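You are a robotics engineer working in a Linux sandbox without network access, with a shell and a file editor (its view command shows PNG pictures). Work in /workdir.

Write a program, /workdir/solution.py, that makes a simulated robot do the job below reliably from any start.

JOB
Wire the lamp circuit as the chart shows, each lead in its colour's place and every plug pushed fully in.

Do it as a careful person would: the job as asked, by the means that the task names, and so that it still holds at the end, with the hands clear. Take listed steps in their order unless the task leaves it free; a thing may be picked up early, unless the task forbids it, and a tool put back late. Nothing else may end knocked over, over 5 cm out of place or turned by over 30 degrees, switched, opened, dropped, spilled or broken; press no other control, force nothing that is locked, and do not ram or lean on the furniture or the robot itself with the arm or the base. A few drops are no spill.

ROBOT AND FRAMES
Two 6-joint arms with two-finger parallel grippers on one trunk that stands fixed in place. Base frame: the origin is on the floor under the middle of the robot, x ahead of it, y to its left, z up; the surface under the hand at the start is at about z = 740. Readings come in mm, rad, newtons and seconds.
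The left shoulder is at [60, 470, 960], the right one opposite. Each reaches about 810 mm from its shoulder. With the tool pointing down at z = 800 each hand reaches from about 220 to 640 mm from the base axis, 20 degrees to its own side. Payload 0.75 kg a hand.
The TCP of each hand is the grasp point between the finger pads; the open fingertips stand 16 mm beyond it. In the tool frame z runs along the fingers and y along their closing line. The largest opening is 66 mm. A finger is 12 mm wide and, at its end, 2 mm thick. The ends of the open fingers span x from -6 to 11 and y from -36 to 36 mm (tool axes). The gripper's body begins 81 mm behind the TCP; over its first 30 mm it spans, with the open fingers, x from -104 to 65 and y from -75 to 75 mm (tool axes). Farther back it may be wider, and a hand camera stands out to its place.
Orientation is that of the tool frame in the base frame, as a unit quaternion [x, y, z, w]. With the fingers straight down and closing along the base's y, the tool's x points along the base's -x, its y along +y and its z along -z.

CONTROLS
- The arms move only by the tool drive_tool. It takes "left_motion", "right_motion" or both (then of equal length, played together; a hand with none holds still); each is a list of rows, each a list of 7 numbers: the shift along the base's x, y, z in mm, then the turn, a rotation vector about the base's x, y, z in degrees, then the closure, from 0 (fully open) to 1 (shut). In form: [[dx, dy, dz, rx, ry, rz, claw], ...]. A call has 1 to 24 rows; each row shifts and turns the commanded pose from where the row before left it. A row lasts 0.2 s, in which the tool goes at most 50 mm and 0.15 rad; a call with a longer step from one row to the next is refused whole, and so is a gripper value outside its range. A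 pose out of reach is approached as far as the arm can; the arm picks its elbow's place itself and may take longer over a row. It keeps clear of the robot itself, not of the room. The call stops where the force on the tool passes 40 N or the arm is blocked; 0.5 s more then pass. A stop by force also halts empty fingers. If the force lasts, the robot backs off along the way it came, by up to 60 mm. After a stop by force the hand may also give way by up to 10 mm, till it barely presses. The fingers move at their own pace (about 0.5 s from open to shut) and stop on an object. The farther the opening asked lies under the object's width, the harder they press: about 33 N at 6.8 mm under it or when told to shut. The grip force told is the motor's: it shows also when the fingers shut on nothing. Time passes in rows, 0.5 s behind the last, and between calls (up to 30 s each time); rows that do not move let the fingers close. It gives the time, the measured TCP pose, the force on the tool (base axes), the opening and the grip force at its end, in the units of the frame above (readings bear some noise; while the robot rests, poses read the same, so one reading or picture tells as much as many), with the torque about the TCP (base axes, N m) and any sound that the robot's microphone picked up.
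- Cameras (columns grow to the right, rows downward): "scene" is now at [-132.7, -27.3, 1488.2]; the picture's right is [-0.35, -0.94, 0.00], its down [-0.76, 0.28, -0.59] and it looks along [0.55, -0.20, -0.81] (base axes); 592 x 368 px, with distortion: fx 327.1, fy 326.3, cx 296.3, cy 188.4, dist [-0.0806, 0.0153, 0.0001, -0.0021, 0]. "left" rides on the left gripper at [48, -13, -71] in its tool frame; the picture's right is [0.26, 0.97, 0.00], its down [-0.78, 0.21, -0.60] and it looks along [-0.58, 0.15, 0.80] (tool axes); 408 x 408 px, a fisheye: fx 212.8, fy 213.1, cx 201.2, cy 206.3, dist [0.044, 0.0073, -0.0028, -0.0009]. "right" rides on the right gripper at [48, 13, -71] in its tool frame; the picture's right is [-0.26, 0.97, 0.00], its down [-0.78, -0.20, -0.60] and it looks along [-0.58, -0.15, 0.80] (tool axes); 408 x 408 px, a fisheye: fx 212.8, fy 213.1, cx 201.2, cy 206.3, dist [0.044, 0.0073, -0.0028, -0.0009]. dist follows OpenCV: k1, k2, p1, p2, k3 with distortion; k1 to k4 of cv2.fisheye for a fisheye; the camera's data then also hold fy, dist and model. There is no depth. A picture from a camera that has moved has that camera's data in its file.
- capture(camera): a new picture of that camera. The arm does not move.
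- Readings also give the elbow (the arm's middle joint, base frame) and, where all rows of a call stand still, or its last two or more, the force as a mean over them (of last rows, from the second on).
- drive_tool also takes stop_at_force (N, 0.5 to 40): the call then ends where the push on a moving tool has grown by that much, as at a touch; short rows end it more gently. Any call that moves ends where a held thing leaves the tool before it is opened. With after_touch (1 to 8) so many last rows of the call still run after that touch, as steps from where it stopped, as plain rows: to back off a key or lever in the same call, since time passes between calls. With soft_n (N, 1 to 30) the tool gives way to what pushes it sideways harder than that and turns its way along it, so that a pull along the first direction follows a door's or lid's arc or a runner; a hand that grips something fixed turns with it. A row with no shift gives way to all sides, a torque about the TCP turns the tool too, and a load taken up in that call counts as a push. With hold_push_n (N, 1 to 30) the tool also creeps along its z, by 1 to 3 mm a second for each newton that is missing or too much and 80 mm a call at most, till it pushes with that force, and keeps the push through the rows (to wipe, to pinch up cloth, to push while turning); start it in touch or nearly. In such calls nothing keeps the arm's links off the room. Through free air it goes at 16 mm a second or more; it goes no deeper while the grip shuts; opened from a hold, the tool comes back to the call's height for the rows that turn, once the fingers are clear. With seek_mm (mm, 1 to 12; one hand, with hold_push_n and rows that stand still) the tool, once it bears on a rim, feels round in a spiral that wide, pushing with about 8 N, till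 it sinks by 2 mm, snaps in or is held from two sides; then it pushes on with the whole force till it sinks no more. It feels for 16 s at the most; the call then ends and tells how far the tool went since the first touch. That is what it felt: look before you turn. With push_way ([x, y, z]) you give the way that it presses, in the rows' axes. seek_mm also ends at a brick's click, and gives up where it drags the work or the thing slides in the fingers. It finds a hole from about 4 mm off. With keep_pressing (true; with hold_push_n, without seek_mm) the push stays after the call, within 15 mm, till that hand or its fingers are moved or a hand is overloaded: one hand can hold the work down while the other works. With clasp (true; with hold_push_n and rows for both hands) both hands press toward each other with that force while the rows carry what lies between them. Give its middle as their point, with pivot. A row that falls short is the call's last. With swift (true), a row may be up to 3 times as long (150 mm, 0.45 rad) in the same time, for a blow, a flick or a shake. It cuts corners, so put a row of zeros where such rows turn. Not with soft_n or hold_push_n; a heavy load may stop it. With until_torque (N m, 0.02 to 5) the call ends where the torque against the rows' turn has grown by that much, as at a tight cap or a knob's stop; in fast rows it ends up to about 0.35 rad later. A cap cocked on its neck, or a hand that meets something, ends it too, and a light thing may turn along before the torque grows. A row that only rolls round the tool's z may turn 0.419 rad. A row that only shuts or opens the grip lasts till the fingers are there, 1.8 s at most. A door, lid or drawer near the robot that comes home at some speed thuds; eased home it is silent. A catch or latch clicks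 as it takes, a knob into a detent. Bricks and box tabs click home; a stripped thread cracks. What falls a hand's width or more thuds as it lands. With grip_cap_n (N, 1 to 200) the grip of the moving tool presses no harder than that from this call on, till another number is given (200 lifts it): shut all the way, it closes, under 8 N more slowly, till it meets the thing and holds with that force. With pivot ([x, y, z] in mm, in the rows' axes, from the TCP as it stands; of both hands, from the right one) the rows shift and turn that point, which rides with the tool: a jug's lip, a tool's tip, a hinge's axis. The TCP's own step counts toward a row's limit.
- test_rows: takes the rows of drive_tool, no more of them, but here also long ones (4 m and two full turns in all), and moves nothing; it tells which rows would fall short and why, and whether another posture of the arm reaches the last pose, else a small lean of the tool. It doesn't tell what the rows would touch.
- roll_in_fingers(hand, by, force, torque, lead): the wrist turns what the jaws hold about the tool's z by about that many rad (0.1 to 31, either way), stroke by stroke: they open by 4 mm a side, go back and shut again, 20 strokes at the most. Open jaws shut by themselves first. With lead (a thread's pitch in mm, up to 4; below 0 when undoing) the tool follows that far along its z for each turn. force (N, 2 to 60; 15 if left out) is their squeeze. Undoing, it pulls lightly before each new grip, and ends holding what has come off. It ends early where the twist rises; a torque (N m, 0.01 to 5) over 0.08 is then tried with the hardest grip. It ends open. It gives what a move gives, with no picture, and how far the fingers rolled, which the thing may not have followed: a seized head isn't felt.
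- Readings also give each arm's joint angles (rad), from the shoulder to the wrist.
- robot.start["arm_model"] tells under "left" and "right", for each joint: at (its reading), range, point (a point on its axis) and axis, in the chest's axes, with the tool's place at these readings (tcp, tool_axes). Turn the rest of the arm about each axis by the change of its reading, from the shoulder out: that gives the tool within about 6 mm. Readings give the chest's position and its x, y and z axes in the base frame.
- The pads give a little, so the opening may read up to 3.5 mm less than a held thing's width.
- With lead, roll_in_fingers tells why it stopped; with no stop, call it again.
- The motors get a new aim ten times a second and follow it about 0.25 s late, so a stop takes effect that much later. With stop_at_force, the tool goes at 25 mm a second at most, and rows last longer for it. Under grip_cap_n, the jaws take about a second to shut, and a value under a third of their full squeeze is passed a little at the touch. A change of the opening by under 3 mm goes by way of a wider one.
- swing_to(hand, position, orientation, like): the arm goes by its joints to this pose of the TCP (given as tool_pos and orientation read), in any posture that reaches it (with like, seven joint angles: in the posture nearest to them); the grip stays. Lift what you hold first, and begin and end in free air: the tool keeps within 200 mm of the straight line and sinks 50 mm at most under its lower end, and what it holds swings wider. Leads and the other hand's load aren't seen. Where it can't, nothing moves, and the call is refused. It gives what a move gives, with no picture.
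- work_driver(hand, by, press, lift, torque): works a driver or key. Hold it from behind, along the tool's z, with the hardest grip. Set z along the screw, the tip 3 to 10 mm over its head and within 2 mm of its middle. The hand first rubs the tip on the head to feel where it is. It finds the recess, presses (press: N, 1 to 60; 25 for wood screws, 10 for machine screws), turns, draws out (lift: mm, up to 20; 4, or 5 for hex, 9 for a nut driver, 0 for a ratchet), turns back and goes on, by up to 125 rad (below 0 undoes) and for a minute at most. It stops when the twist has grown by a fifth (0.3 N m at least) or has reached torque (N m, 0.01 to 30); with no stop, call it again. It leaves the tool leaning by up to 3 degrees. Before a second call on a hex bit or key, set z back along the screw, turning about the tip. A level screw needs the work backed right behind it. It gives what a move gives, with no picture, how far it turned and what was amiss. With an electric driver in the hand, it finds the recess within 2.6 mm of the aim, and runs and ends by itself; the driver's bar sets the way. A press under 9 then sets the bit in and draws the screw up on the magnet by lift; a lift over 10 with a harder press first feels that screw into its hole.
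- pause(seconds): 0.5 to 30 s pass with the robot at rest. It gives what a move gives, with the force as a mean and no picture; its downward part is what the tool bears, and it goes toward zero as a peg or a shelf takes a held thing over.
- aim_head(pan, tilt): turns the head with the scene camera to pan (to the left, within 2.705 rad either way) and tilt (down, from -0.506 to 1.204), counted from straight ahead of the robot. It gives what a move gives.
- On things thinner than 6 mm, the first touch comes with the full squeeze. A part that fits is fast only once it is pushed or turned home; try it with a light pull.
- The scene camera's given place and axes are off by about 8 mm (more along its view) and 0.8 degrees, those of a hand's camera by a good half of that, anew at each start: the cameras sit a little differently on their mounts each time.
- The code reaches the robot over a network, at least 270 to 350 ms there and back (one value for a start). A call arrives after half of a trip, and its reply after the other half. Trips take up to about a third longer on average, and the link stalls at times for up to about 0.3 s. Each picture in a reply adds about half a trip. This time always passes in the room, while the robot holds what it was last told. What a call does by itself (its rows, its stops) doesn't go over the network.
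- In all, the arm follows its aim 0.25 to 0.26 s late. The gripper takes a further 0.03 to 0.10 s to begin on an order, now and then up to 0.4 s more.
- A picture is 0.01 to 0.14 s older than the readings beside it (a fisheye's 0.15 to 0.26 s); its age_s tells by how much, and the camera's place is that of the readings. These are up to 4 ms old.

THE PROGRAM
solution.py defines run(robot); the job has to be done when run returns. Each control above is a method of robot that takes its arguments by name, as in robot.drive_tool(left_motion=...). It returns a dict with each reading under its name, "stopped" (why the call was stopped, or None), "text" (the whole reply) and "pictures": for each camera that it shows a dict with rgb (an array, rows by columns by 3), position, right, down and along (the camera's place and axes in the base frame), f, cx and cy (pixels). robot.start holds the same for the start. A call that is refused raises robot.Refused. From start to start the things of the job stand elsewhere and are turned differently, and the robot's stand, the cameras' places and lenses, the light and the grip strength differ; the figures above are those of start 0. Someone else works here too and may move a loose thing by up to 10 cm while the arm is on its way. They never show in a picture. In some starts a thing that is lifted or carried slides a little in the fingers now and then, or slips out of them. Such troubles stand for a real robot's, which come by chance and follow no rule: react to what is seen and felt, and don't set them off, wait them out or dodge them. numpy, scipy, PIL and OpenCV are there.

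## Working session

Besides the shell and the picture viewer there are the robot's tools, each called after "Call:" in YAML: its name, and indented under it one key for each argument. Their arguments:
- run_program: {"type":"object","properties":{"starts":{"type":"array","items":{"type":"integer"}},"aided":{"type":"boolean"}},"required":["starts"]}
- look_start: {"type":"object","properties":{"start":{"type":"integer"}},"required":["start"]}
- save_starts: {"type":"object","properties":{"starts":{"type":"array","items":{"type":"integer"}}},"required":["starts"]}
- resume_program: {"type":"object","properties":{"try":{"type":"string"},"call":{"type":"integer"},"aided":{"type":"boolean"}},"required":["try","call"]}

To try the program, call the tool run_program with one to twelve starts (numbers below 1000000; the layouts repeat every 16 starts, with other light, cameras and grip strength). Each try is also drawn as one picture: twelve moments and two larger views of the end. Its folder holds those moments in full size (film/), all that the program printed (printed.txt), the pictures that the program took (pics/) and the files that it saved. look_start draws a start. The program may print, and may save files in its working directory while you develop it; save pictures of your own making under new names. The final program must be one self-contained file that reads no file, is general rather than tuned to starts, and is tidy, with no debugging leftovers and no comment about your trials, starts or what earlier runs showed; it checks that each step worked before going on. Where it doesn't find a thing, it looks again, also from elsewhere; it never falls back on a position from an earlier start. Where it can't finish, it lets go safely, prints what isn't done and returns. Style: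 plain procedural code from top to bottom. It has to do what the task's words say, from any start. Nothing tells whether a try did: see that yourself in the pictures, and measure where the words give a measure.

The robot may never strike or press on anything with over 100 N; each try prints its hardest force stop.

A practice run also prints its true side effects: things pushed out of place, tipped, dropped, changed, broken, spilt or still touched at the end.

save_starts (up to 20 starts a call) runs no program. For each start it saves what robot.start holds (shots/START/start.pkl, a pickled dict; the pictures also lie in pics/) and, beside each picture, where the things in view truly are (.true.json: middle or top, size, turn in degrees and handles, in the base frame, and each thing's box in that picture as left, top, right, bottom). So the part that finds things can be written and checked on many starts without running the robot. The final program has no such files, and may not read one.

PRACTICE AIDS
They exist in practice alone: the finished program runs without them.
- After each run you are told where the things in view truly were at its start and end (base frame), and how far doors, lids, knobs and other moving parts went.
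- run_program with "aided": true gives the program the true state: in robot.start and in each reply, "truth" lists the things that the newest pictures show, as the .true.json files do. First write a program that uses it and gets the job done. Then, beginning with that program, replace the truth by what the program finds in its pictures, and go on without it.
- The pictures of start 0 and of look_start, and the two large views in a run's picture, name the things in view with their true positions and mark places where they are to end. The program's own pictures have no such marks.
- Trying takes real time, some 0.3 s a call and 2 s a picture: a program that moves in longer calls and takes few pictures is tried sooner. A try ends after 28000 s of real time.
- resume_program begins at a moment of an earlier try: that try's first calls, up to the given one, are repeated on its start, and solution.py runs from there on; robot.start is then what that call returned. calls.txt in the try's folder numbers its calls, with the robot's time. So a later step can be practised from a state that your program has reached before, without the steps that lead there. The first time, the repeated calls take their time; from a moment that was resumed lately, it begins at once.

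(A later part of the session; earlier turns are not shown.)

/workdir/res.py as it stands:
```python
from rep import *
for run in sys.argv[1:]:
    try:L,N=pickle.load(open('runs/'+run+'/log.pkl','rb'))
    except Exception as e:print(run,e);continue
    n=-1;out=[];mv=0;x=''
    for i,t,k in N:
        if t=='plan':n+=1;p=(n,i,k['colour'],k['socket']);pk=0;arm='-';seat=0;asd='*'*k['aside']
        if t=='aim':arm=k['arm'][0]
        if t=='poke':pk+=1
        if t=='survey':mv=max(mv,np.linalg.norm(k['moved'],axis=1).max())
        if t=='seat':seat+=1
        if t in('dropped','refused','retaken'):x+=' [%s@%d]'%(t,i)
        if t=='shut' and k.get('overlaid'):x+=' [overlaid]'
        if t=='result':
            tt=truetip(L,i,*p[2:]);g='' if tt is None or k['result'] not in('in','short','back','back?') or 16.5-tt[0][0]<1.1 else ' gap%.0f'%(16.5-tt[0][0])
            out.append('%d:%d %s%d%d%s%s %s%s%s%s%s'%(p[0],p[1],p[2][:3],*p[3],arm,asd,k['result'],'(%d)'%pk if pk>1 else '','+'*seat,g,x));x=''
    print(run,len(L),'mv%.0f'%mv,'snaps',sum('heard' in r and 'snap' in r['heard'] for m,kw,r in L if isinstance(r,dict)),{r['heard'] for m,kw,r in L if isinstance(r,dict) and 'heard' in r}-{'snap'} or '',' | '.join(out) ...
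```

Call:
run_program:
  starts: [193,194,195,196,197,198,199,200,201,202,203,204]

```text
start 193: the program ran to its end; ended at 531 s after 340 calls; force stops 0; side effects: none; picture: runs/029_start193/film.png
truly, at the start (base frame, mm): red test lead middle [305.0, 253.0, 743.0]; red banana plug middle [402.0, 307.0, 746.0], turned -107.0 degrees; red banana plug middle [354.0, 154.0, 746.0], turned -107.0 degrees; yellow test lead middle [270.0, 242.0, 742.0]; yellow banana plug middle [392.0, 357.0, 746.0], turned -95.0 degrees; yellow banana plug middle [368.0, 104.0, 746.0], turned -95.0 degrees; blue test lead middle [306.0, -104.0, 743.0]; blue banana plug middle [368.0, -12.0, 746.0], turned -80.0 degrees; blue banana plug middle [395.0, -170.0, 746.0], turned -80.0 degrees; black test lead middle [277.0, -22.0, 742.0]; black banana plug middle [435.0, 37.0, 746.0], turned -119.0 degrees; black banana plug middle [313.0, -186.0, 746.0], turned -119.0 degrees; ammeter middle [545.0, 4.0, 802.0], turned -91.0 degrees; lamp box middle [548.0, -141.0, 800.0], turned -93.0 degrees; battery supply middle [550.0, 155.0, 795.0], turned -90.0 degrees; switch box middle [544.0, 303.0, 780.0], turned -85.0 degrees
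truly, at the end (base frame, mm): red test lead middle [392.0, 226.0, 771.0]; red banana plug middle [474.0, 279.0, 782.0], turned -87.0 degrees; red banana plug middle [477.0, 179.0, 782.0], turned -90.0 degrees; yellow test lead middle [372.0, 173.0, 756.0]; yellow banana plug middle [470.0, 323.0, 782.0], turned -87.0 degrees; yellow banana plug middle [477.0, 29.0, 782.0], turned -91.0 degrees; blue test lead middle [395.0, -67.0, 769.0]; blue banana plug middle [477.0, -19.0, 782.0], turned -91.0 degrees; blue banana plug middle [478.0, -120.0, 782.0], turned -90.0 degrees; black test lead middle [379.0, -17.0, 755.0]; black banana plug middle [477.0, 131.0, 782.0], turned -90.0 degrees; black banana plug middle [478.0, -164.0, 782.0], turned -90.0 degrees; red t-shirt middle [556.0, -469.0, 774.0]; switch box middle [545.0, 305.0, 780.0], turned -87.0 degrees; battery supply middle [550.0, 155.0, 795.0], turned -90.0 degrees
cpu 74

start 194: the program ran to its end; ended at 685 s after 447 calls; force stops 0; side effects: none; picture: runs/029_start194/film.png
truly, at the start (base frame, mm): red test lead middle [399.0, 180.0, 743.0]; red banana plug middle [482.0, 253.0, 746.0], turned -94.0 degrees; red banana plug middle [469.0, 94.0, 746.0], turned -94.0 degrees; yellow test lead middle [360.0, 173.0, 742.0]; yellow banana plug middle [457.0, 311.0, 746.0], turned -84.0 degrees; yellow banana plug middle [484.0, 58.0, 746.0], turned -84.0 degrees; blue test lead middle [379.0, -108.0, 743.0]; blue banana plug middle [476.0, -54.0, 746.0], turned -107.0 degrees; blue banana plug middle [429.0, -207.0, 746.0], turned -107.0 degrees; black test lead middle [334.0, -122.0, 742.0]; black banana plug middle [443.0, 6.0, 746.0], turned -89.0 degrees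; black banana plug middle [447.0, -248.0, 746.0], turned -89.0 degrees; ammeter middle [600.0, -50.0, 802.0], turned -90.0 degrees; lamp box middle [592.0, -190.0, 800.0], turned -91.0 degrees; battery supply middle [600.0, 105.0, 795.0], turned -90.0 degrees
truly, at the end (base frame, mm): red test lead middle [441.0, 179.0, 771.0]; red banana plug middle [520.0, 233.0, 782.0], turned -90.0 degrees; red banana plug middle [528.0, 129.0, 782.0], turned -90.0 degrees; yellow test lead middle [424.0, 124.0, 757.0]; yellow banana plug middle [518.0, 277.0, 782.0], turned -89.0 degrees; yellow banana plug middle [527.0, -26.0, 782.0], turned -90.0 degrees; blue test lead middle [443.0, -123.0, 771.0]; blue banana plug middle [527.0, -74.0, 782.0], turned -90.0 degrees; blue banana plug middle [525.0, -172.0, 782.0], turned -88.0 degrees; black test lead middle [429.0, -68.0, 758.0]; black banana plug middle [528.0, 81.0, 782.0], turned -90.0 degrees; black banana plug middle [527.0, -216.0, 782.0], turned -88.0 degrees; red t-shirt middle [606.0, -519.0, 774.0]; switch box middle [592.0, 256.0, 780.0], turned -89.0 degrees
cpu 92

start 195: the program ran to its end; ended at 516 s after 340 calls; force stops 0; side effects: none; picture: runs/029_start195/film.png
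truly, at the start (base frame, mm): red test lead middle [278.0, 92.0, 743.0]; red banana plug middle [367.0, 158.0, 746.0], turned -100.0 degrees; red banana plug middle [340.0, 0.0, 746.0], turned -100.0 degrees; yellow test lead middle [253.0, 68.0, 742.0]; yellow banana plug middle [348.0, 207.0, 746.0], turned -83.0 degrees; yellow banana plug middle [378.0, -45.0, 746.0], turned -83.0 degrees; blue test lead middle [288.0, -233.0, 743.0]; blue banana plug middle [367.0, -155.0, 746.0], turned -91.0 degrees; blue banana plug middle [363.0, -315.0, 746.0], turned -91.0 degrees; black test lead middle [261.0, -259.0, 742.0]; black banana plug middle [362.0, -123.0, 746.0], turned -86.0 degrees; black banana plug middle [381.0, -377.0, 746.0], turned -86.0 degrees; battery supply middle [500.0, 5.0, 795.0], turned -90.0 degrees; switch box middle [496.0, 155.0, 780.0], turned -92.0 degrees; lamp box middle [500.0, -292.0, 800.0], turned -90.0 degrees; ammeter middle [493.0, -151.0, 802.0], turned -94.0 degrees
truly, at the end (base frame, mm): red test lead middle [345.0, 80.0, 770.0]; red banana plug middle [428.0, 132.0, 782.0], turned -90.0 degrees; red banana plug middle [428.0, 29.0, 782.0], turned -90.0 degrees; yellow test lead middle [325.0, 35.0, 754.0]; yellow banana plug middle [428.0, 176.0, 782.0], turned -90.0 degrees; yellow banana plug middle [423.0, -121.0, 782.0], turned -94.0 degrees; blue test lead middle [341.0, -218.0, 771.0]; blue banana plug middle [419.0, -169.0, 782.0], turned -95.0 degrees; blue banana plug middle [428.0, -270.0, 782.0], turned -90.0 degrees; black test lead middle [329.0, -167.0, 756.0]; black banana plug middle [427.0, -19.0, 782.0], turned -90.0 degrees; black banana plug middle [427.0, -314.0, 782.0], turned -90.0 degrees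; lamp box middle [501.0, -292.0, 800.0], turned -90.0 degrees; red t-shirt middle [506.0, -619.0, 774.0]; ammeter middle [493.0, -151.0, 802.0], turned -95.0 degrees; switch box middle [501.0, 154.0, 780.0], turned -90.0 degrees
cpu 64

start 196: the program ran to its end; ended at 654 s after 411 calls; force stops 0; side effects: none; picture: runs/029_start196/film.png
truly, at the start (base frame, mm): red test lead middle [311.0, 145.0, 743.0]; red banana plug middle [396.0, 217.0, 746.0], turned -96.0 degrees; red banana plug middle [378.0, 57.0, 746.0], turned -96.0 degrees; yellow test lead middle [278.0, 135.0, 742.0]; yellow banana plug middle [380.0, 270.0, 746.0], turned -86.0 degrees; yellow banana plug middle [398.0, 16.0, 746.0], turned -86.0 degrees; blue test lead middle [301.0, -168.0, 743.0]; blue banana plug middle [354.0, -71.0, 746.0], turned -75.0 degrees; blue banana plug middle [396.0, -226.0, 746.0], turned -75.0 degrees; black test lead middle [234.0, -164.0, 742.0]; black banana plug middle [336.0, -29.0, 746.0], turned -86.0 degrees; black banana plug middle [353.0, -283.0, 746.0], turned -86.0 degrees; ammeter middle [548.0, -103.0, 802.0], turned -89.0 degrees; lamp box middle [550.0, -242.0, 800.0], turned -90.0 degrees; switch box middle [543.0, 197.0, 780.0], turned -92.0 degrees; battery supply middle [548.0, 53.0, 795.0], turned -92.0 degrees
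truly, at the end (base frame, mm): red test lead middle [392.0, 133.0, 771.0]; red banana plug middle [472.0, 183.0, 782.0], turned -95.0 degrees; red banana plug middle [476.0, 79.0, 782.0], turned -91.0 degrees; yellow test lead middle [380.0, 75.0, 755.0]; yellow banana plug middle [474.0, 227.0, 782.0], turned -94.0 degrees; yellow banana plug middle [475.0, -82.0, 782.0], turned -89.0 degrees; blue test lead middle [393.0, -175.0, 772.0]; blue banana plug middle [476.0, -130.0, 782.0], turned -88.0 degrees; blue banana plug middle [478.0, -220.0, 782.0], turned -90.0 degrees; black test lead middle [377.0, -118.0, 756.0]; black banana plug middle [475.0, 31.0, 782.0], turned -91.0 degrees; black banana plug middle [478.0, -263.0, 782.0], turned -90.0 degrees; red t-shirt middle [556.0, -569.0, 774.0]; lamp box middle [550.0, -242.0, 800.0], turned -90.0 degrees; switch box middle [546.0, 199.0, 780.0], turned -95.0 degrees
cpu 83

start 197: the program ran to its end; ended at 452 s after 305 calls; force stops 0; side effects: none; picture: runs/029_start197/film.png
truly, at the start (base frame, mm): red test lead middle [318.0, 212.0, 743.0]; red banana plug middle [396.0, 291.0, 746.0], turned -90.0 degrees; red banana plug middle [395.0, 131.0, 746.0], turned -90.0 degrees; yellow test lead middle [314.0, 215.0, 742.0]; yellow banana plug middle [417.0, 349.0, 746.0], turned -86.0 degrees; yellow banana plug middle [433.0, 95.0, 746.0], turned -86.0 degrees; blue test lead middle [333.0, -104.0, 743.0]; blue banana plug middle [393.0, -11.0, 746.0], turned -79.0 degrees; blue banana plug middle [424.0, -168.0, 746.0], turned -79.0 degrees; black test lead middle [274.0, -81.0, 742.0]; black banana plug middle [402.0, 28.0, 746.0], turned -98.0 degrees; black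 banana plug middle [365.0, -223.0, 746.0], turned -98.0 degrees; lamp box middle [537.0, -135.0, 800.0], turned -89.0 degrees; ammeter middle [550.0, 0.0, 802.0], turned -90.0 degrees; battery supply middle [550.0, 155.0, 795.0], turned -90.0 degrees; switch box middle [539.0, 297.0, 780.0], turned -89.0 degrees
truly, at the end (base frame, mm): red test lead middle [394.0, 228.0, 770.0]; red banana plug middle [478.0, 279.0, 782.0], turned -90.0 degrees; red banana plug middle [478.0, 179.0, 782.0], turned -90.0 degrees; yellow test lead middle [378.0, 176.0, 755.0]; yellow banana plug middle [478.0, 322.0, 782.0], turned -90.0 degrees; yellow banana plug middle [478.0, 24.0, 782.0], turned -90.0 degrees; blue test lead middle [394.0, -74.0, 771.0]; blue banana plug middle [478.0, -24.0, 782.0], turned -90.0 degrees; blue banana plug middle [476.0, -125.0, 782.0], turned -88.0 degrees; black test lead middle [379.0, -21.0, 757.0]; black banana plug middle [477.0, 131.0, 782.0], turned -90.0 degrees; black banana plug middle [477.0, -169.0, 782.0], turned -88.0 degrees; red t-shirt middle [556.0, -469.0, 774.0]; switch box middle [551.0, 300.0, 780.0], turned -90.0 degrees; battery supply middle [550.0, 155.0, 795.0], turned -90.0 degrees
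cpu 59

start 198: the program ran to its end; ended at 727 s after 478 calls; force stops 0; side effects: none; picture: runs/029_start198/film.png
truly, at the start (base frame, mm): red test lead middle [381.0, 89.0, 743.0]; red banana plug middle [410.0, 196.0, 746.0], turned -61.0 degrees; red banana plug middle [487.0, 56.0, 746.0], turned -61.0 degrees; yellow test lead middle [338.0, 141.0, 742.0]; yellow banana plug middle [472.0, 243.0, 746.0], turned -101.0 degrees; yellow banana plug middle [422.0, -6.0, 746.0], turned -101.0 degrees; blue test lead middle [360.0, -170.0, 743.0]; blue banana plug middle [465.0, -133.0, 746.0], turned -117.0 degrees; blue banana plug middle [392.0, -276.0, 746.0], turned -117.0 degrees; black test lead middle [337.0, -220.0, 742.0]; black banana plug middle [422.0, -74.0, 746.0], turned -79.0 degrees; black banana plug middle [470.0, -324.0, 746.0], turned -79.0 degrees; battery supply middle [600.0, 55.0, 795.0], turned -90.0 degrees; switch box middle [593.0, 194.0, 780.0], turned -84.0 degrees; ammeter middle [591.0, -94.0, 802.0], turned -90.0 degrees
truly, at the end (base frame, mm): red test lead middle [444.0, 129.0, 770.0]; red banana plug middle [528.0, 179.0, 782.0], turned -90.0 degrees; red banana plug middle [528.0, 79.0, 782.0], turned -90.0 degrees; yellow test lead middle [424.0, 78.0, 756.0]; yellow banana plug middle [527.0, 223.0, 782.0], turned -90.0 degrees; yellow banana plug middle [521.0, -73.0, 782.0], turned -89.0 degrees; blue test lead middle [441.0, -174.0, 771.0]; blue banana plug middle [523.0, -121.0, 782.0], turned -89.0 degrees; blue banana plug middle [525.0, -225.0, 782.0], turned -87.0 degrees; black test lead middle [430.0, -120.0, 756.0]; black banana plug middle [527.0, 31.0, 782.0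], turned -90.0 degrees; black banana plug middle [527.0, -268.0, 782.0], turned -87.0 degrees; red t-shirt middle [606.0, -569.0, 774.0]; lamp box middle [598.0, -243.0, 800.0], turned -87.0 degrees
cpu 112

start 199: the program ran to its end; ended at 585 s after 399 calls; force stops 0; side effects: none; picture: runs/029_start199/film.png
truly, at the start (base frame, mm): red test lead middle [303.0, 95.0, 743.0]; red banana plug middle [382.0, 173.0, 746.0], turned -92.0 degrees; red banana plug middle [378.0, 13.0, 746.0], turned -92.0 degrees; yellow test lead middle [270.0, 102.0, 742.0]; yellow banana plug middle [386.0, 225.0, 746.0], turned -92.0 degrees; yellow banana plug middle [377.0, -29.0, 746.0], turned -92.0 degrees; blue test lead middle [207.0, -214.0, 745.0]; blue banana plug middle [283.0, -132.0, 746.0], turned -88.0 degrees; blue banana plug middle [284.0, -292.0, 746.0], turned -88.0 degrees; black test lead middle [252.0, -201.0, 742.0]; black banana plug middle [365.0, -76.0, 746.0], turned -91.0 degrees; black banana plug middle [360.0, -330.0, 746.0], turned -91.0 degrees; battery supply middle [500.0, 5.0, 795.0], turned -90.0 degrees; switch box middle [487.0, 150.0, 780.0], turned -90.0 degrees; ammeter middle [500.0, -150.0, 802.0], turned -90.0 degrees; lamp box middle [500.0, -292.0, 800.0], turned -90.0 degrees
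truly, at the end (base frame, mm): red test lead middle [344.0, 79.0, 772.0]; red banana plug middle [428.0, 131.0, 782.0], turned -90.0 degrees; red banana plug middle [427.0, 29.0, 782.0], turned -90.0 degrees; yellow test lead middle [328.0, 25.0, 756.0]; yellow banana plug middle [427.0, 174.0, 782.0], turned -90.0 degrees; yellow banana plug middle [428.0, -126.0, 782.0], turned -90.0 degrees; blue test lead middle [344.0, -222.0, 769.0]; blue banana plug middle [428.0, -174.0, 782.0], turned -90.0 degrees; blue banana plug middle [428.0, -271.0, 782.0], turned -89.0 degrees; black test lead middle [329.0, -168.0, 756.0]; black banana plug middle [427.0, -19.0, 782.0], turned -90.0 degrees; black banana plug middle [428.0, -314.0, 782.0], turned -90.0 degrees; lamp box middle [500.0, -292.0, 800.0], turned -90.0 degrees; red t-shirt middle [506.0, -619.0, 774.0]; ammeter middle [501.0, -150.0, 802.0], turned -90.0 degrees; switch box middle [501.0, 152.0, 780.0], turned -90.0 degrees
cpu 82

start 200: the program ran to its end; ended at 520 s after 344 calls; force stops 0; side effects: none; picture: runs/029_start200/film.png
truly, at the start (base frame, mm): red test lead middle [351.0, 202.0, 743.0]; red banana plug middle [412.0, 295.0, 746.0], turned -79.0 degrees; red banana plug middle [442.0, 138.0, 746.0], turned -79.0 degrees; yellow test lead middle [327.0, 188.0, 742.0]; yellow banana plug middle [410.0, 335.0, 746.0], turned -78.0 degrees; yellow banana plug middle [462.0, 86.0, 746.0], turned -78.0 degrees; blue test lead middle [368.0, -74.0, 743.0]; blue banana plug middle [455.0, -5.0, 746.0], turned -97.0 degrees; blue banana plug middle [434.0, -163.0, 746.0], turned -97.0 degrees; black test lead middle [314.0, -99.0, 742.0]; black banana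 plug middle [413.0, 37.0, 746.0], turned -85.0 degrees; black banana plug middle [436.0, -216.0, 746.0], turned -85.0 degrees; battery supply middle [600.0, 155.0, 795.0], turned -90.0 degrees; switch box middle [596.0, 297.0, 780.0], turned -85.0 degrees; ammeter middle [588.0, 0.0, 802.0], turned -91.0 degrees; lamp box middle [600.0, -142.0, 800.0], turned -90.0 degrees
truly, at the end (base frame, mm): red test lead middle [444.0, 228.0, 772.0]; red banana plug middle [527.0, 280.0, 782.0], turned -90.0 degrees; red banana plug middle [527.0, 179.0, 782.0], turned -90.0 degrees; yellow test lead middle [425.0, 177.0, 755.0]; yellow banana plug middle [528.0, 323.0, 782.0], turned -90.0 degrees; yellow banana plug middle [522.0, 29.0, 782.0], turned -92.0 degrees; blue test lead middle [442.0, -67.0, 771.0]; blue banana plug middle [521.0, -18.0, 782.0], turned -93.0 degrees; blue banana plug middle [528.0, -120.0, 782.0], turned -90.0 degrees; black test lead middle [427.0, -15.0, 758.0]; black banana plug middle [527.0, 131.0, 782.0], turned -90.0 degrees; black banana plug middle [528.0, -164.0, 782.0], turned -90.0 degrees; red t-shirt middle [606.0, -469.0, 774.0]; switch box middle [601.0, 302.0, 780.0], turned -90.0 degrees
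cpu 61

start 201: the program ran to its end; ended at 1004 s after 608 calls; force stops 0; side effects: none; picture: runs/029_start201/film.png
truly, at the start (base frame, mm): red test lead middle [289.0, 265.0, 743.0]; red banana plug middle [339.0, 364.0, 746.0], turned -73.0 degrees; red banana plug middle [386.0, 211.0, 746.0], turned -73.0 degrees; yellow test lead middle [215.0, 277.0, 742.0]; yellow banana plug middle [321.0, 409.0, 746.0], turned -88.0 degrees; yellow banana plug middle [332.0, 155.0, 746.0], turned -87.0 degrees; blue test lead middle [212.0, -14.0, 743.0]; blue banana plug middle [283.0, 71.0, 746.0], turned -86.0 degrees; blue banana plug middle [294.0, -89.0, 746.0], turned -86.0 degrees; black test lead middle [215.0, -1.0, 742.0]; black banana plug middle [334.0, 118.0, 746.0], turned -94.0 degrees; black banana plug middle [317.0, -135.0, 746.0], turned -94.0 degrees; ammeter middle [493.0, 51.0, 802.0], turned -92.0 degrees; lamp box middle [495.0, -90.0, 800.0], turned -95.0 degrees; battery supply middle [500.0, 205.0, 795.0], turned -90.0 degrees; switch box middle [500.0, 347.0, 780.0], turned -90.0 degrees
truly, at the end (base frame, mm): red test lead middle [344.0, 276.0, 771.0]; red banana plug middle [428.0, 325.0, 782.0], turned -90.0 degrees; red banana plug middle [427.0, 229.0, 782.0], turned -90.0 degrees; yellow test lead middle [334.0, 202.0, 758.0]; yellow banana plug middle [428.0, 369.0, 782.0], turned -90.0 degrees; yellow banana plug middle [422.0, 71.0, 782.0], turned -88.0 degrees; blue test lead middle [342.0, -24.0, 779.0]; blue banana plug middle [426.0, 23.0, 782.0], turned -88.0 degrees; blue banana plug middle [427.0, -69.0, 782.0], turned -91.0 degrees; black test lead middle [327.0, 36.0, 755.0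]; black banana plug middle [428.0, 181.0, 782.0], turned -90.0 degrees; black banana plug middle [426.0, -113.0, 782.0], turned -91.0 degrees; switch box middle [501.0, 347.0, 780.0], turned -90.0 degrees; red t-shirt middle [506.0, -419.0, 774.0]; battery supply middle [500.0, 205.0, 795.0], turned -90.0 degrees
cpu 129

start 202: the program ran to its end; ended at 481 s after 305 calls; force stops 0; side effects: none; picture: runs/029_start202/film.png
truly, at the start (base frame, mm): red test lead middle [381.0, 106.0, 743.0]; red banana plug middle [445.0, 196.0, 746.0], turned -81.0 degrees; red banana plug middle [469.0, 38.0, 746.0], turned -81.0 degrees; yellow test lead middle [348.0, 106.0, 742.0]; yellow banana plug middle [456.0, 235.0, 746.0], turned -89.0 degrees; yellow banana plug middle [463.0, -19.0, 746.0], turned -89.0 degrees; blue test lead middle [355.0, -171.0, 743.0]; blue banana plug middle [447.0, -110.0, 746.0], turned -103.0 degrees; blue banana plug middle [412.0, -266.0, 746.0], turned -103.0 degrees; black test lead middle [348.0, -189.0, 742.0]; black banana plug middle [467.0, -69.0, 746.0], turned -94.0 degrees; black banana plug middle [450.0, -322.0, 746.0], turned -94.0 degrees; battery supply middle [600.0, 55.0, 795.0], turned -90.0 degrees; switch box middle [597.0, 201.0, 780.0], turned -92.0 degrees; ammeter middle [585.0, -93.0, 802.0], turned -90.0 degrees; lamp box middle [600.0, -242.0, 800.0], turned -90.0 degrees
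truly, at the end (base frame, mm): red test lead middle [444.0, 128.0, 771.0]; red banana plug middle [528.0, 177.0, 782.0], turned -90.0 degrees; red banana plug middle [528.0, 79.0, 782.0], turned -90.0 degrees; yellow test lead middle [423.0, 74.0, 755.0]; yellow banana plug middle [528.0, 221.0, 782.0], turned -90.0 degrees; yellow banana plug middle [515.0, -75.0, 782.0], turned -88.0 degrees; blue test lead middle [438.0, -174.0, 771.0]; blue banana plug middle [516.0, -123.0, 782.0], turned -88.0 degrees; blue banana plug middle [528.0, -220.0, 782.0], turned -90.0 degrees; black test lead middle [426.0, -114.0, 760.0]; black banana plug middle [527.0, 31.0, 782.0], turned -90.0 degrees; black banana plug middle [528.0, -264.0, 782.0], turned -91.0 degrees; red t-shirt middle [606.0, -569.0, 774.0]; lamp box middle [601.0, -242.0, 800.0], turned -90.0 degrees
cpu 52

start 203: the program ran to its end; ended at 493 s after 316 calls; force stops 0; side effects: none; picture: runs/029_start203/film.png
truly, at the start (base frame, mm): red test lead middle [288.0, 239.0, 743.0]; red banana plug middle [360.0, 323.0, 746.0], turned -87.0 degrees; red banana plug middle [368.0, 163.0, 746.0], turned -87.0 degrees; yellow test lead middle [238.0, 261.0, 742.0]; yellow banana plug middle [360.0, 378.0, 746.0], turned -95.0 degrees; yellow banana plug middle [339.0, 125.0, 746.0], turned -95.0 degrees; blue test lead middle [237.0, 4.0, 743.0]; blue banana plug middle [314.0, 78.0, 746.0], turned -94.0 degrees; blue banana plug middle [314.0, -80.0, 746.0], turned -94.0 degrees; black test lead middle [255.0, -78.0, 743.0]; black banana plug middle [382.0, 34.0, 746.0], turned -97.0 degrees; black banana plug middle [350.0, -219.0, 746.0], turned -97.0 degrees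; ammeter middle [499.0, -4.0, 802.0], turned -89.0 degrees; lamp box middle [496.0, -154.0, 800.0], turned -96.0 degrees; battery supply middle [490.0, 162.0, 795.0], turned -87.0 degrees; switch box middle [489.0, 302.0, 780.0], turned -86.0 degrees
truly, at the end (base frame, mm): red test lead middle [333.0, 227.0, 772.0]; red banana plug middle [419.0, 278.0, 782.0], turned -88.0 degrees; red banana plug middle [415.0, 181.0, 782.0], turned -87.0 degrees; yellow test lead middle [323.0, 168.0, 756.0]; yellow banana plug middle [417.0, 322.0, 782.0], turned -87.0 degrees; yellow banana plug middle [426.0, 19.0, 782.0], turned -89.0 degrees; blue test lead middle [345.0, -68.0, 766.0]; blue banana plug middle [427.0, -29.0, 782.0], turned -90.0 degrees; blue banana plug middle [426.0, -125.0, 782.0], turned -95.0 degrees; black test lead middle [327.0, -29.0, 758.0]; black banana plug middle [418.0, 134.0, 782.0], turned -87.0 degrees; black banana plug middle [422.0, -169.0, 782.0], turned -95.0 degrees; red t-shirt middle [506.0, -469.0, 774.0]; switch box middle [490.0, 303.0, 780.0], turned -88.0 degrees; battery supply middle [490.0, 162.0, 795.0], turned -87.0 degrees; lamp box middle [496.0, -154.0, 800.0], turned -95.0 degrees
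cpu 63

start 204: the program ran to its end; ended at 462 s after 305 calls; force stops 0; side effects: none; picture: runs/029_start204/film.png
truly, at the start (base frame, mm): red test lead middle [301.0, 259.0, 743.0]; red banana plug middle [374.0, 343.0, 746.0], turned -87.0 degrees; red banana plug middle [382.0, 183.0, 746.0], turned -87.0 degrees; yellow test lead middle [283.0, 249.0, 742.0]; yellow banana plug middle [391.0, 379.0, 746.0], turned -88.0 degrees; yellow banana plug middle [398.0, 125.0, 746.0], turned -88.0 degrees; blue test lead middle [327.0, -14.0, 743.0]; blue banana plug middle [392.0, 57.0, 746.0], turned -99.0 degrees; blue banana plug middle [417.0, -85.0, 746.0], turned -86.0 degrees; black test lead middle [305.0, -41.0, 742.0]; black banana plug middle [412.0, 92.0, 746.0], turned -82.0 degrees; black banana plug middle [425.0, -161.0, 746.0], turned -90.0 degrees; switch box middle [543.0, 345.0, 780.0], turned -86.0 degrees; ammeter middle [549.0, 45.0, 802.0], turned -91.0 degrees; lamp box middle [536.0, -93.0, 800.0], turned -88.0 degrees; battery supply middle [550.0, 205.0, 795.0], turned -90.0 degrees
truly, at the end (base frame, mm): red test lead middle [394.0, 278.0, 772.0]; red banana plug middle [478.0, 328.0, 782.0], turned -90.0 degrees; red banana plug middle [477.0, 229.0, 782.0], turned -90.0 degrees; yellow test lead middle [378.0, 223.0, 755.0]; yellow banana plug middle [478.0, 371.0, 782.0], turned -90.0 degrees; yellow banana plug middle [477.0, 71.0, 782.0], turned -92.0 degrees; blue test lead middle [393.0, -25.0, 771.0]; blue banana plug middle [476.0, 23.0, 782.0], turned -92.0 degrees; blue banana plug middle [477.0, -75.0, 782.0], turned -89.0 degrees; black test lead middle [379.0, 31.0, 758.0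]; black banana plug middle [477.0, 181.0, 782.0], turned -90.0 degrees; black banana plug middle [478.0, -118.0, 782.0], turned -90.0 degrees; switch box middle [551.0, 350.0, 780.0], turned -90.0 degrees; red t-shirt middle [556.0, -419.0, 774.0]; battery supply middle [550.0, 205.0, 795.0], turned -90.0 degrees
cpu 56
```

```bash
cd /workdir; cp -r parts parts_029; cp sol.py sol_029.py; python3 res.py 029 2>/dev/null | cut -c1-260 | tail -30; python3 tmp/pokestat.py 029 | tail -16
```

```text
029 [Errno 2] No such file or directory: 'runs/029/log.pkl'
right 45 first-miss 5 [2, 2, 2, 6, 2]

029_start194 70 red (1, 0) left (20, np.float64(36.0)) in [-0.3, -0.5]- d3.4 [0.5, -0.6]+ d8.1
029_start194 358 yellow (2, 0) left (25, np.float64(35.0)) in [0.7, 0.9]- d5.7 [0.6, -0.6]+ d7.1
029_start195 169 yellow (0, 0) left (20, np.float64(36.0)) in [1.7, -1.1]- d5.4 [0.7, 0.1]+ d7.1
029_start196 70 red (1, 0) left (20, np.float64(36.0)) in [-1.5, 0.3]- d3.7 [-0.9, 0.4]+ d7.3
029_start196 292 yellow (2, 0) right (25, np.float64(35.0)) in [2.5, 1.1]- d [1.0, 0.7]+ d7.6
029_start196 359 black (1, 1) right (25, np.float64(35.0)) in [1.6, 0.7]- d2.7 [0.9, 0.9]+ d9.6
029_start198 34 red (0, 1) left (20, np.float64(36.0)) in [-1.4, 2.4]- d [-1.2, 0.5]+ d7.0
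029_start198 108 blue (2, 1) right (25, np.float64(35.0)) in [1.3, 0.4]- d4.3 [0.6, 1.5]+ d9.3
029_start198 354 yellow (2, 0) right (20, np.float64(36.0)) in [1.4, 1.2]- d5.6 [1.5, 1.1]- d4.0 [-0.4, 0.7]- d3.7 [0.7, 2.3]- d [0.9, 0.1]- d3.4 [0.3, 0.6]+ d7.1
029_start199 36 red (0, 1) left (20, np.float64(36.0)) in [3.4, -3.5]- d [0.2, -1.0]+ d9.7
029_start199 179 yellow (0, 0) left (15, np.float64(38.0)) in [-1.1, -0.3]- d4.8 [0.5, -1.7]- d3.4 [0.2, 0.6]+ d4.7
029_start200 169 yellow (0, 0) left (10, np.float64(42.0)) in [-0.5, 1.2]- d4.6 [0.4, -0.2]+ d6.4
029_start200 225 black (1, 1) left (20, np.float64(36.0)) in [0.2, 1.4]- d6.3 [-0.8, -0.5]+ d7.5
029_start201 122 blue (3, 0) right (10, np.float64(42.0)) in [-3.8, -3.7]- d [-0.6, -0.8]+ d8.7
```

```bash
cd /workdir; python3 res.py $(ls runs | grep ^029) | cut -c1-330; cat runs/029*/printed.txt | sort | uniq -c | grep -v cpu
```

```text
029_start193 341 mv7 snaps 8  0:36 red01l in | 1:72 red10l moved | 2:89 blu21r in | 3:124 blu30r in | 4:156 yel00l in | 5:190 bla31r in | 6:224 red10l in | 7:256 yel20l* moved | 8:274 bla11l in | 9:308 yel20l in 
029_start194 448 mv6 snaps 8  0:36 red01l in | 1:70 red10l in(2) | 2:120 blu21r in | 3:157 blu30r in | 4:190 yel00l in | 5:223 bla31r missed++ [retaken@237] [retaken@296] | 6:305 bla31r in | 7:337 bla11l* moved | 8:358 yel20l in(2) [retaken@393] | 9:412 bla11l in [overlaid] 
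029_start195 341 mv7 snaps 8  0:36 red01l in | 1:71 red10l in | 2:105 blu21r in | 3:137 blu30r in | 4:169 yel00l in(2) | 5:222 bla31r in | 6:254 yel20r* moved | 7:273 bla11r in | 8:306 yel20r in 
029_start196 412 mv7 snaps 8  0:36 red01l in | 1:70 red10l in(2) | 2:122 blu21r in | 3:154 blu30r in | 4:189 yel00l in | 5:227 bla31r in | 6:259 bla11r* moved | 7:276 yel20r missed [dropped@286] | 8:292 yel20r in(2) | 9:342 bla11l missed [dropped@353] | 10:359 bla11r in(2) 
029_start197 306 mv17 snaps 8  0:34 red01l in | 1:68 red10l in | 2:101 blu21r in | 3:135 blu30r in | 4:169 yel00l in | 5:204 bla31r in | 6:237 bla11l in | 7:271 yel20l in 
029_start198 479 mv12 snaps 8  0:34 red01l in(2) | 1:83 red10r moved [overlaid] | 2:108 blu21r in(2) | 3:158 blu30r in | 4:192 bla31r in | 5:227 yel00l in | 6:265 red10l in | 7:299 yel20r* moved | 8:320 bla11r in | 9:354 yel20r in(6) 
029_start199 400 mv17 snaps 8  0:36 red01l in(2) | 1:84 red10r in | 2:117 blu21r moved | 3:134 blu30r in+ | 4:179 yel00l in(3) | 5:256 yel20r in | 6:292 bla11r in [overlaid] | 7:330 bla31r in | 8:366 blu21r in 
029_start200 345 mv6 snaps 8  0:32 red01l in [retaken@42] | 1:69 red10l in | 2:102 blu21r in | 3:137 blu30r in | 4:169 yel00l in(2) | 5:225 bla11l in(2) | 6:276 yel20l in | 7:310 bla31r in 
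029_start201 609 mv10 snaps 8  0:36 red01l in | 1:69 red10l in | 2:102 blu21l moved | 3:122 blu30r in(2) | 4:175 yel00l in | 5:211 bla31r in | 6:246 blu21l moved [overlaid] | 7:264 blu21l* moved | 8:280 bla11l* moved | 9:297 yel20l in | 10:332 bla11l in | 11:365 blu21l moved [overlaid] | 12:384 blu21l moved [overlaid] | 13:407 b
029_start202 306 mv6 snaps 8  0:32 red01l in | 1:66 red10l in | 2:99 blu21r in | 3:135 blu30r in | 4:166 yel00l in | 5:201 bla11r in | 6:236 yel20r in | 7:271 bla31r in 
029_start203 317 mv10 snaps 8  0:36 red01l in | 1:68 red10l in | 2:100 blu21l in | 3:134 blu30r in | 4:166 yel00l in | 5:200 bla31r in | 6:231 bla11l* moved | 7:249 yel20l in | 8:281 bla11l in 
029_start204 306 mv15 snaps 8  0:30 red01l in | 1:67 red10l in | 2:99 blu21l in | 3:131 blu30r in | 4:168 yel00l in | 5:205 bla31r in | 6:239 bla11l in | 7:272 yel20l in 
```

```bash
cd /workdir; python3 res.py 029_start201 | cut -c300-900; python3 rep.py 029_start201 2 6 7 11 12 13 14 15 16 17 18 19 20| grep -E "^==|way|hover|result|shut" | cut -c1-110; python3 rep.py 029_start196 7 | tail -12 | cut -c1-160;  python3 rep.py 029_start196 9 | tail -9| cut -c1-160; cat parts/e_plan.py
```

```text
21l moved [overlaid] | 13:407 blu21l* moved | 14:424 blu21l missed [retaken@437] | 15:446 blu21r missed [retaken@458] | 16:476 blu21l* moved | 17:492 blu21l missed [retaken@504] | 18:512 blu21r missed [retaken@526] | 19:534 blu21l* moved [overlaid] | 20:554 blu21l in+ [retaken@574] 
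== 2 102 blue (2, 1) False [285.0, 76.4, 746.0, 0.0]
 hover [281.7, 72.8, 743.9, 3.4] [0.0, 0.0, 0.0020000000949949026, 0.0]
 hover [281.7, 72.2, 744.0, 3.4] [0.0, 0.0, 0.0, 0.0]
 way left (0, np.float64(36.0)) [353.7, 8.2, 746.0, 0.0]
 shut 11.1 [-35.2, 0.0, 9.4]
  result 119 {'result': 'moved'}
== 6 246 blue (2, 1) False [403.5, 47.7, 746.0, -30.0]
 hover [403.4, 41.3, 744.8, -32.0] [0.0, 0.041999999433755875, 0.0, 0.0]
 way left (45, np.float64(36.0)) [371.4, 33.3, 746.0, 0.0]
 shut 10.8 [-17.2, 0.0, 33.0]
  result 261 {'result': 'moved'}
== 7 264 blue (2, 1) True [372.0, 40.1, 746.0, -20.0]
 hover [370.4, 35.2, 743.6, -17.9] [0.0, 0.0, 0.0, 0.0]
 way left (32, np.float64(36.0)) [354.4, 27.2, 746.0, 0.0]
 shut 11.1 [-25.3, 0.0, 30.1]
  result 277 {'result': 'moved'}
== 11 365 blue (2, 1) False [391.5, 74.4, 746.0, -10.0]
 hover [390.7, 70.1, 744.2, -6.2] [0.0, 0.0, 0.0020000000949949026, 0.0010000000474974513]
 way left (45, np.float64(36.0)) [374.7, 38.1, 746.0, 0.0]
 shut 11.2 [-17.9, 0.0, 34.4]
  result 381 {'result': 'moved'}
== 12 384 blue (2, 1) False [373.5, 44.4, 746.0, -10.0]
 hover [372.9, 38.6, 742.7, -13.2] [0.1379999965429306, 0.15000000596046448, 0.17499999701976776, 0.0930000022
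 hover [372.9, 38.5, 743.1, -13.3] [0.07699999958276749, 0.0430000014603138, 0.10999999940395355, 0.0390000008
 hover [371.9, 38.6, 743.6, -13.4] [0.15299999713897705, 0.1599999964237213, 0.20100000500679016, 0.1150000020
 way left (20, np.float64(66.0)) [355.9, 30.6, 746.0, 0.0]
 shut 5.2 [-58.5, 0.0, 33.3]
  result 404 {'result': 'moved'}
== 13 407 blue (2, 1) True [357.0, 39.9, 746.0, -10.0]
 hover [356.6, 33.8, 743.0, -9.0] [0.13500000536441803, 0.13699999451637268, 0.014999999664723873, 0.001000000
 way left (20, np.float64(66.0)) [356.6, 17.8, 746.0, 0.0]
 shut 4.2 [-62.4, 0.0, 35.4]
  result 421 {'result': 'moved'}
== 14 424 blue (2, 1) False [352.5, 23.4, 746.0, -10.0]
 hover [351.4, 16.7, 743.2, -13.4] [0.0, 0.0, 0.0, 0.020999999716877937]
 way left (20, np.float64(36.0)) None
 shut 11.0 [-30.8, 0.0, 23.7]
  result 443 {'result': 'missed'}
== 15 446 blue (2, 1) False [361.5, 21.9, 746.0, -20.0]
 hover [359.4, 13.9, 746.2, -23.8] [0.0020000000949949026, 0.0, 0.00800000037997961, 0.0010000000474974513]
 way right (25, np.float64(35.0)) None
 shut 11.1 [-27.1, 0.0, 26.0]
  result 473 {'result': 'missed'}
== 16 476 blue (2, 1) True [363.0, 29.4, 746.0, -20.0]
 hover [361.5, 24.1, 747.7, -20.5] [0.0, 0.0, 0.0020000000949949026, 0.0010000000474974513]
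 way left (32, np.float64(26.0)) [377.5, 16.1, 746.0, 0.0]
 shut 10.9 [-17.5, 0.0, 25.5]
  result 489 {'result': 'moved'}
== 17 492 blue (2, 1) False [375.0, 20.3, 746.0, -20.0]
 hover [372.6, 15.2, 747.1, -26.4] [0.0, 0.0, 0.0, 0.0]
 way left (25, np.float64(35.0)) None
 shut 10.9 [-25.5, 0.0, 25.9]
  result 509 {'result': 'missed'}
== 18 512 blue (2, 1) False [373.5, 23.1, 746.0, -20.0]
 hover [372.2, 14.5, 746.5, -29.1] [0.0, 0.0, 0.0020000000949949026, 0.0]
 hover [372.4, 14.0, 746.0, -30.2] [0.0010000000474974513, 0.0, 0.006000000052154064, 0.0010000000474974513]
 way right (25, np.float64(35.0)) None
 shut 11.0 [-27.5, 0.0, 25.8]
  result 531 {'result': 'missed'}
== 19 534 blue (2, 1) True [379.5, 27.6, 746.0, -20.0]
 hover [378.4, 22.3, 746.9, -27.7] [0.0, 0.0, 0.0, 0.003000000026077032]
 hover [377.8, 22.4, 747.0, -27.4] [0.0, 0.0, 0.0, 0.0020000000949949026]
 way left (32, np.float64(26.0)) [361.8, 22.4, 746.0, 0.0]
 shut 10.9 [-13.1, 0.0, 23.1]
  result 551 {'result': 'moved'}
== 20 554 blue (2, 1) False [361.5, 27.6, 746.0, -10.0]
 hover [361.2, 22.3, 746.0, -15.0] [0.0, 0.0, 0.0, 0.0]
 way left (20, np.float64(40.0)) None
 shut 11.2 [-36.4, 0.0, 25.5]
  result 605 {'result': 'in'}
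 down [1.8, -2.7, -0.9] [0.2, 0.3, 1.4] [-3.6, -9.0, 2.2]
 down [-0.0, 0.5, 1.8] [0.2, 0.3, 1.4] [-4.6, -8.6, 2.5]
  look 281 [(1, 1)] [481.4, -81.3] 
 fit 0.63 [393.0, 17.1, 743.3, 8.2] [0.0, 0.0, 0.0, 0.0]
 down [-2.3, 2.7, 0.1] [0.2, 0.3, 1.7] [-5.3, -9.6, 2.7]
 down [-3.0, 3.0, 1.3] [0.3, 0.3, 1.9] [-4.9, -8.8, 3.4]
 down [-1.6, 4.0, 1.4] [0.0, 0.0, 0.0] [-8.1, -11.1, 6.9]
 shut 10.9 [-30.9, 0.0, 24.0]
  dropped 286 {'arm': 'right', 'stopped': 'stopped in row 8 (right hand): the held thing left the tool; the commanded pose is now the measured one', 'lag': [-0.
  look 287 [(1, 1)] [481.4, -81.5] 
  result 289 {'result': 'missed'}
 survey 292 [2.2, -0.2, -6.5, -0.7, 1.0, 1.2, -1.0, 0.2]
 down [0.4, -3.0, 3.5] [0.5, -0.6, 1.6] [-0.8, 2.6, 2.6]
 down [1.8, -2.6, 1.7] [0.6, -0.7, 1.6] [-0.9, 2.2, 2.6]
 down [2.0, -2.8, 1.2] [0.0, 0.0, 0.0] [-4.9, 6.7, 5.6]
 down [2.0, -3.1, 1.2] [0.0, 0.0, 0.0] [-3.6, 2.7, 7.9]
 shut 11.3 [-27.4, 0.0, 23.1]
  dropped 353 {'arm': 'left', 'stopped': 'stopped in row 9 (left hand): the held thing left the tool; the commanded pose is now the measured one', 'lag': [-0.0,
  look 354 [] [482.0, 31.6] 
  result 356 {'result': 'missed'}
 survey 359 [2.8, -0.3, -4.9, -0.7, 0.7, 1.3, -0.7, 0.3]


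# Planning

def box_pose(w, box):
    x, y, yaw = w.state[48 + 3 * box:51 + 3 * box]
    return pose([x, y, TABLE], turn([0, 0, yaw]))


def box_corners(box, margin):
    return np.array([[x * (BOX_DEPTH / 2 + margin), y * (BOXES[box].width / 2 + margin), z]
                     for x in (-1, 1) for y in (-1, 1) for z in (0, BOXES[box].height)])


def clearance(w, goal, width):
    """Least distance of the gripper at this pose from the boxes and from the robot's deck."""
    fingers = [finger_point(width, side, depth, front, True)
               for side in (1, -1) for depth in range(0, 96, 12) for front in (True, False)]
    body = [[x, side * y, z] for side in (1, -1)
            for x, y, z in ((-104, 30, -81), (-70, 30, -81), (-40, 75, -81), (40, 75, -81), (70, 30, -90))]
    points = carry(goal, fingers + body)
    least = np.maximum(points[:, 0] - DECK[0], points[:, 2] - DECK[1]).min()
    for box in range(4):
        beyond = np.abs(carry(np.linalg.inv(box_pose(w, box)), points)) - box_corners(box, 0)[-1]
        least = min(least, beyond.max(1).min())
    return least


def past_plug(w, socket, goal):
    """Distance of the opened fingers at this tool pose from a plug in a socket."""
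    x, y, z = carry(np.linalg.inv(goal) @ socket_pose(w.state, socket), np.linspace([0, 0, 0], [-45, 0, 0], 7)).T
    front, rear = [finger_point(OPENING, 1, 16 - z, edge, True) for edge in (True, False)]
    return np.max([z - 16, front[0] - x, x - rear[0], np.abs(y) - rear[1] - np.maximum(-29 - z, 0)], 0).min() - 6


def strain(w, arm, goal, width=OPENING):
    """How awkward a tool pose is for an arm: over 100 where it is out of the question."""
    room = clearance(w, goal, width)
    for socket in w.seated if goal[2, 3] < TABLE + SOCKET_HEIGHT else []:
        room = min(room, past_plug(w, socket, goal) + 3)
    q = joints_for(arm, goal, WORK_POSTURE, arm.errors) if room > 3 and abs(heading_of(goal)) > 0.9 else None
    if q is None or q[2] < 0.55 or q[4] < 0.15 or slack(arm, q) < 0.06:
        return 1000.0
    return (np.maximum([(q[1] - 1.0) / 0.1, (1.1 - q[2]) / 0.3, (0.5 - q[4]) / 0.15, (10 - room) / 4], 0) ** 2).sum()


def grip_pose(tilt, ahead, skew=0):
    """Tool pose in the frame of a lying plug, with the fingertips on the table on both sides of it."""
    lean = np.radians(tilt)
    return pose([-ahead, 0, 16 * np.cos(lean) + max(7.5 * np.sin(lean), 0) - 6], hand_axes(skew, tilt))


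def best_roll(w, arm, socket, grip):
    """Strain and turn about the pin with which an arm best pushes a plug, held so, into a socket."""
    frame, options = socket_pose(w.state, socket), []
    for degrees in (0, 10, 20, 30):
        roll = pose(axes=turn([-arm.side * np.radians(degrees), 0, 0]))
        options.append(((degrees / 15) ** 2 + strain(w, arm, frame @ pose([PIN, 0, 0]) @ roll @ grip), degrees, roll))
    return min(options)[::2]


def pin_hidden(arm, grip):
    """How far (mm) the line from the camera to the pin's far side cuts into the nearer finger."""
    cut = 0
    for x, y, z in np.linspace(np.linalg.inv(grip)[:3, 3], arm.mount[:3, 3], 40):
        front, rear = [finger_point(12, 1, 16 - z, edge, False) for edge in (True, False)]
        if front[0] < x < rear[0]:
            cut = max(cut, abs(y) + 1.5 - rear[1])
    return cut


def setbacks(w, socket, arm, ahead):
    """Cost of using an arm that is parked, or an arm or a hold with which the work on a socket has gone wrong."""
    return 0.5 * arm.parked + 2 * w.missed.count((socket, arm.name)) + w.missed.count((socket, ahead))


def plan_grip(w, plug, socket):
    """Cost, arm and grip with which to take a lying plug to its socket."""
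    options = []
    for arm in w.arms:
        for rank, (tilt, ahead) in enumerate(GRIPS):
            grip = grip_pose(tilt, ahead)
            cost = 0.2 * rank + pin_hidden(arm, grip) + strain(w, arm, plug @ grip)
            if cost < 100:
                cost += best_roll(w, arm, socket, grip)[0] + setbacks(w, socket, arm, ahead)
            options.append((cost, arm, grip))
    return min(options, key=lambda option: option[0])


def hindrance(w, socket, colour, plug):
    """0 to 1 for how much the lead that is to hang from a socket would be in the way of a plug of this colour."""
    if w.chart[socket] == colour:
        return 0.0
    ends = [socket_pose(w.state, other)[:2, 3] for other in SOCKETS if w.chart[other] == w.chart[socket]]
    mouth = socket_pose(w.state, socket)[:2, 3]
    half = np.mean(ends, 0)[1] - mouth[1]
    corners = mouth + [[-40, 0], [-100, 0], [-125, 30 * np.sign(half)], [-125, half]]
    cable = np.linspace(corners[:-1], corners[1:], 20)
    return max(ramp(np.linalg.norm(cable - carry(plug, [-34, 0, 0])[:2], axis=2).min(), 40, 22),
               ramp(past_plug(w, socket, plug @ grip_pose(25, 35)), 8, 0))


def free_places(w, scene, job, plug, ahead):
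    """Costs and places, near a plug and its socket, where it would lie clear of other leads now and later."""
    others = other_leads(scene, job.colour, plug)
    mouths = np.array([socket_pose(w.state, socket)[:2, 3] for socket in SOCKETS])
    around, options = table_grid(np.arange(-66, 0, 2), np.arange(-30, 31, 2), -3), []
    loose = np.reshape([middle(other.plug) for other in scene.jobs if other is not job], (-1, 1, 3))
    for x, y, _ in table_grid(np.arange(-96, 97, 8), np.arange(-72, 73, 8), 0).reshape(-1, 3) + middle(plug):
        place, face = lying(x, y, 0), mouths[np.abs(mouths[:, 1] - y).argmin(), 0]
        distance = np.linalg.norm(middle(place) - middle(plug))
        if 295 < x < face - 54 and mouths[-1, 1] - 60 < y < mouths[0, 1] + 40 and distance > 15:
            way = np.linspace(carry(plug, [-ahead, 0, -3]), carry(place, [-ahead, 0, -3]), 50)[None, 8:]
            trail = carry(place, np.linspace([0, 0, 0], [-120, 0, 0], 13))
            cost = (25 * sample(others, pixels(scene.camera, scene.eye, carry(place, around))).mean()
                    + 0.7 * sample(others, pixels(scene.camera, scene.eye, way)).max()
                    + distance / 200 + abs(y - mouths[SOCKETS.index(job.socket), 1]) / 100
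                    + 2 * ramp(np.linalg.norm(loose - trail, axis=2).min(initial=45), 45, 25)
                    + 2 * max(hindrance(w, socket, job.colour, place) for socket in SOCKETS))
            options.append((cost, place))
    return sorted(options, key=lambda option: option[0])


def plan_move(w, scene, job, plug, crowd):
    """Arm, grip and place with which to move a plug to where it is easier to take; None if there are none."""
    failures = np.array([w.missed.count((job.socket, ahead)) for ahead in HANDLES])
    for ahead in np.array(HANDLES)[np.argsort(crowd + 0.003 * np.arange(len(HANDLES)) + 0.01 * failures)]:
        grips = [(abs(tilt - 20) / 15 + abs(skew) / 10, arm, grip_pose(tilt, ahead, skew))
                 for arm in w.arms for tilt, skew in STANCES]
        grips = [(cost + setbacks(w, job.socket, arm, ahead) + strain(w, arm, plug @ grip), arm, grip)
                 for cost, arm, grip in grips]
        grips = [option for option in grips if option[0] < 100]
        for _, place in free_places(w, scene, job, plug, ahead)[:120] if grips else []:
            options = [(cost + strain(w, arm, place @ grip), arm, grip) for cost, arm, grip in grips]
            cost, arm, grip = min(options, key=lambda option: option[0])
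            if cost < 100 and plan_grip(w, place, job.socket)[0] < 100:
                return arm, grip, place
    return None


def plan(w, scene, job, plug, crowd, aside):
    """Arm and grip for a plug, and a place for it if it can't go straight to its socket; None if there is no way."""
    if not aside and crowd[0] < CROWDED:
        cost, arm, grip = plan_grip(w, plug, job.socket)
        if cost < 100:
            return arm, grip, None
    return plan_move(w, scene, job, plug, crowd)
```

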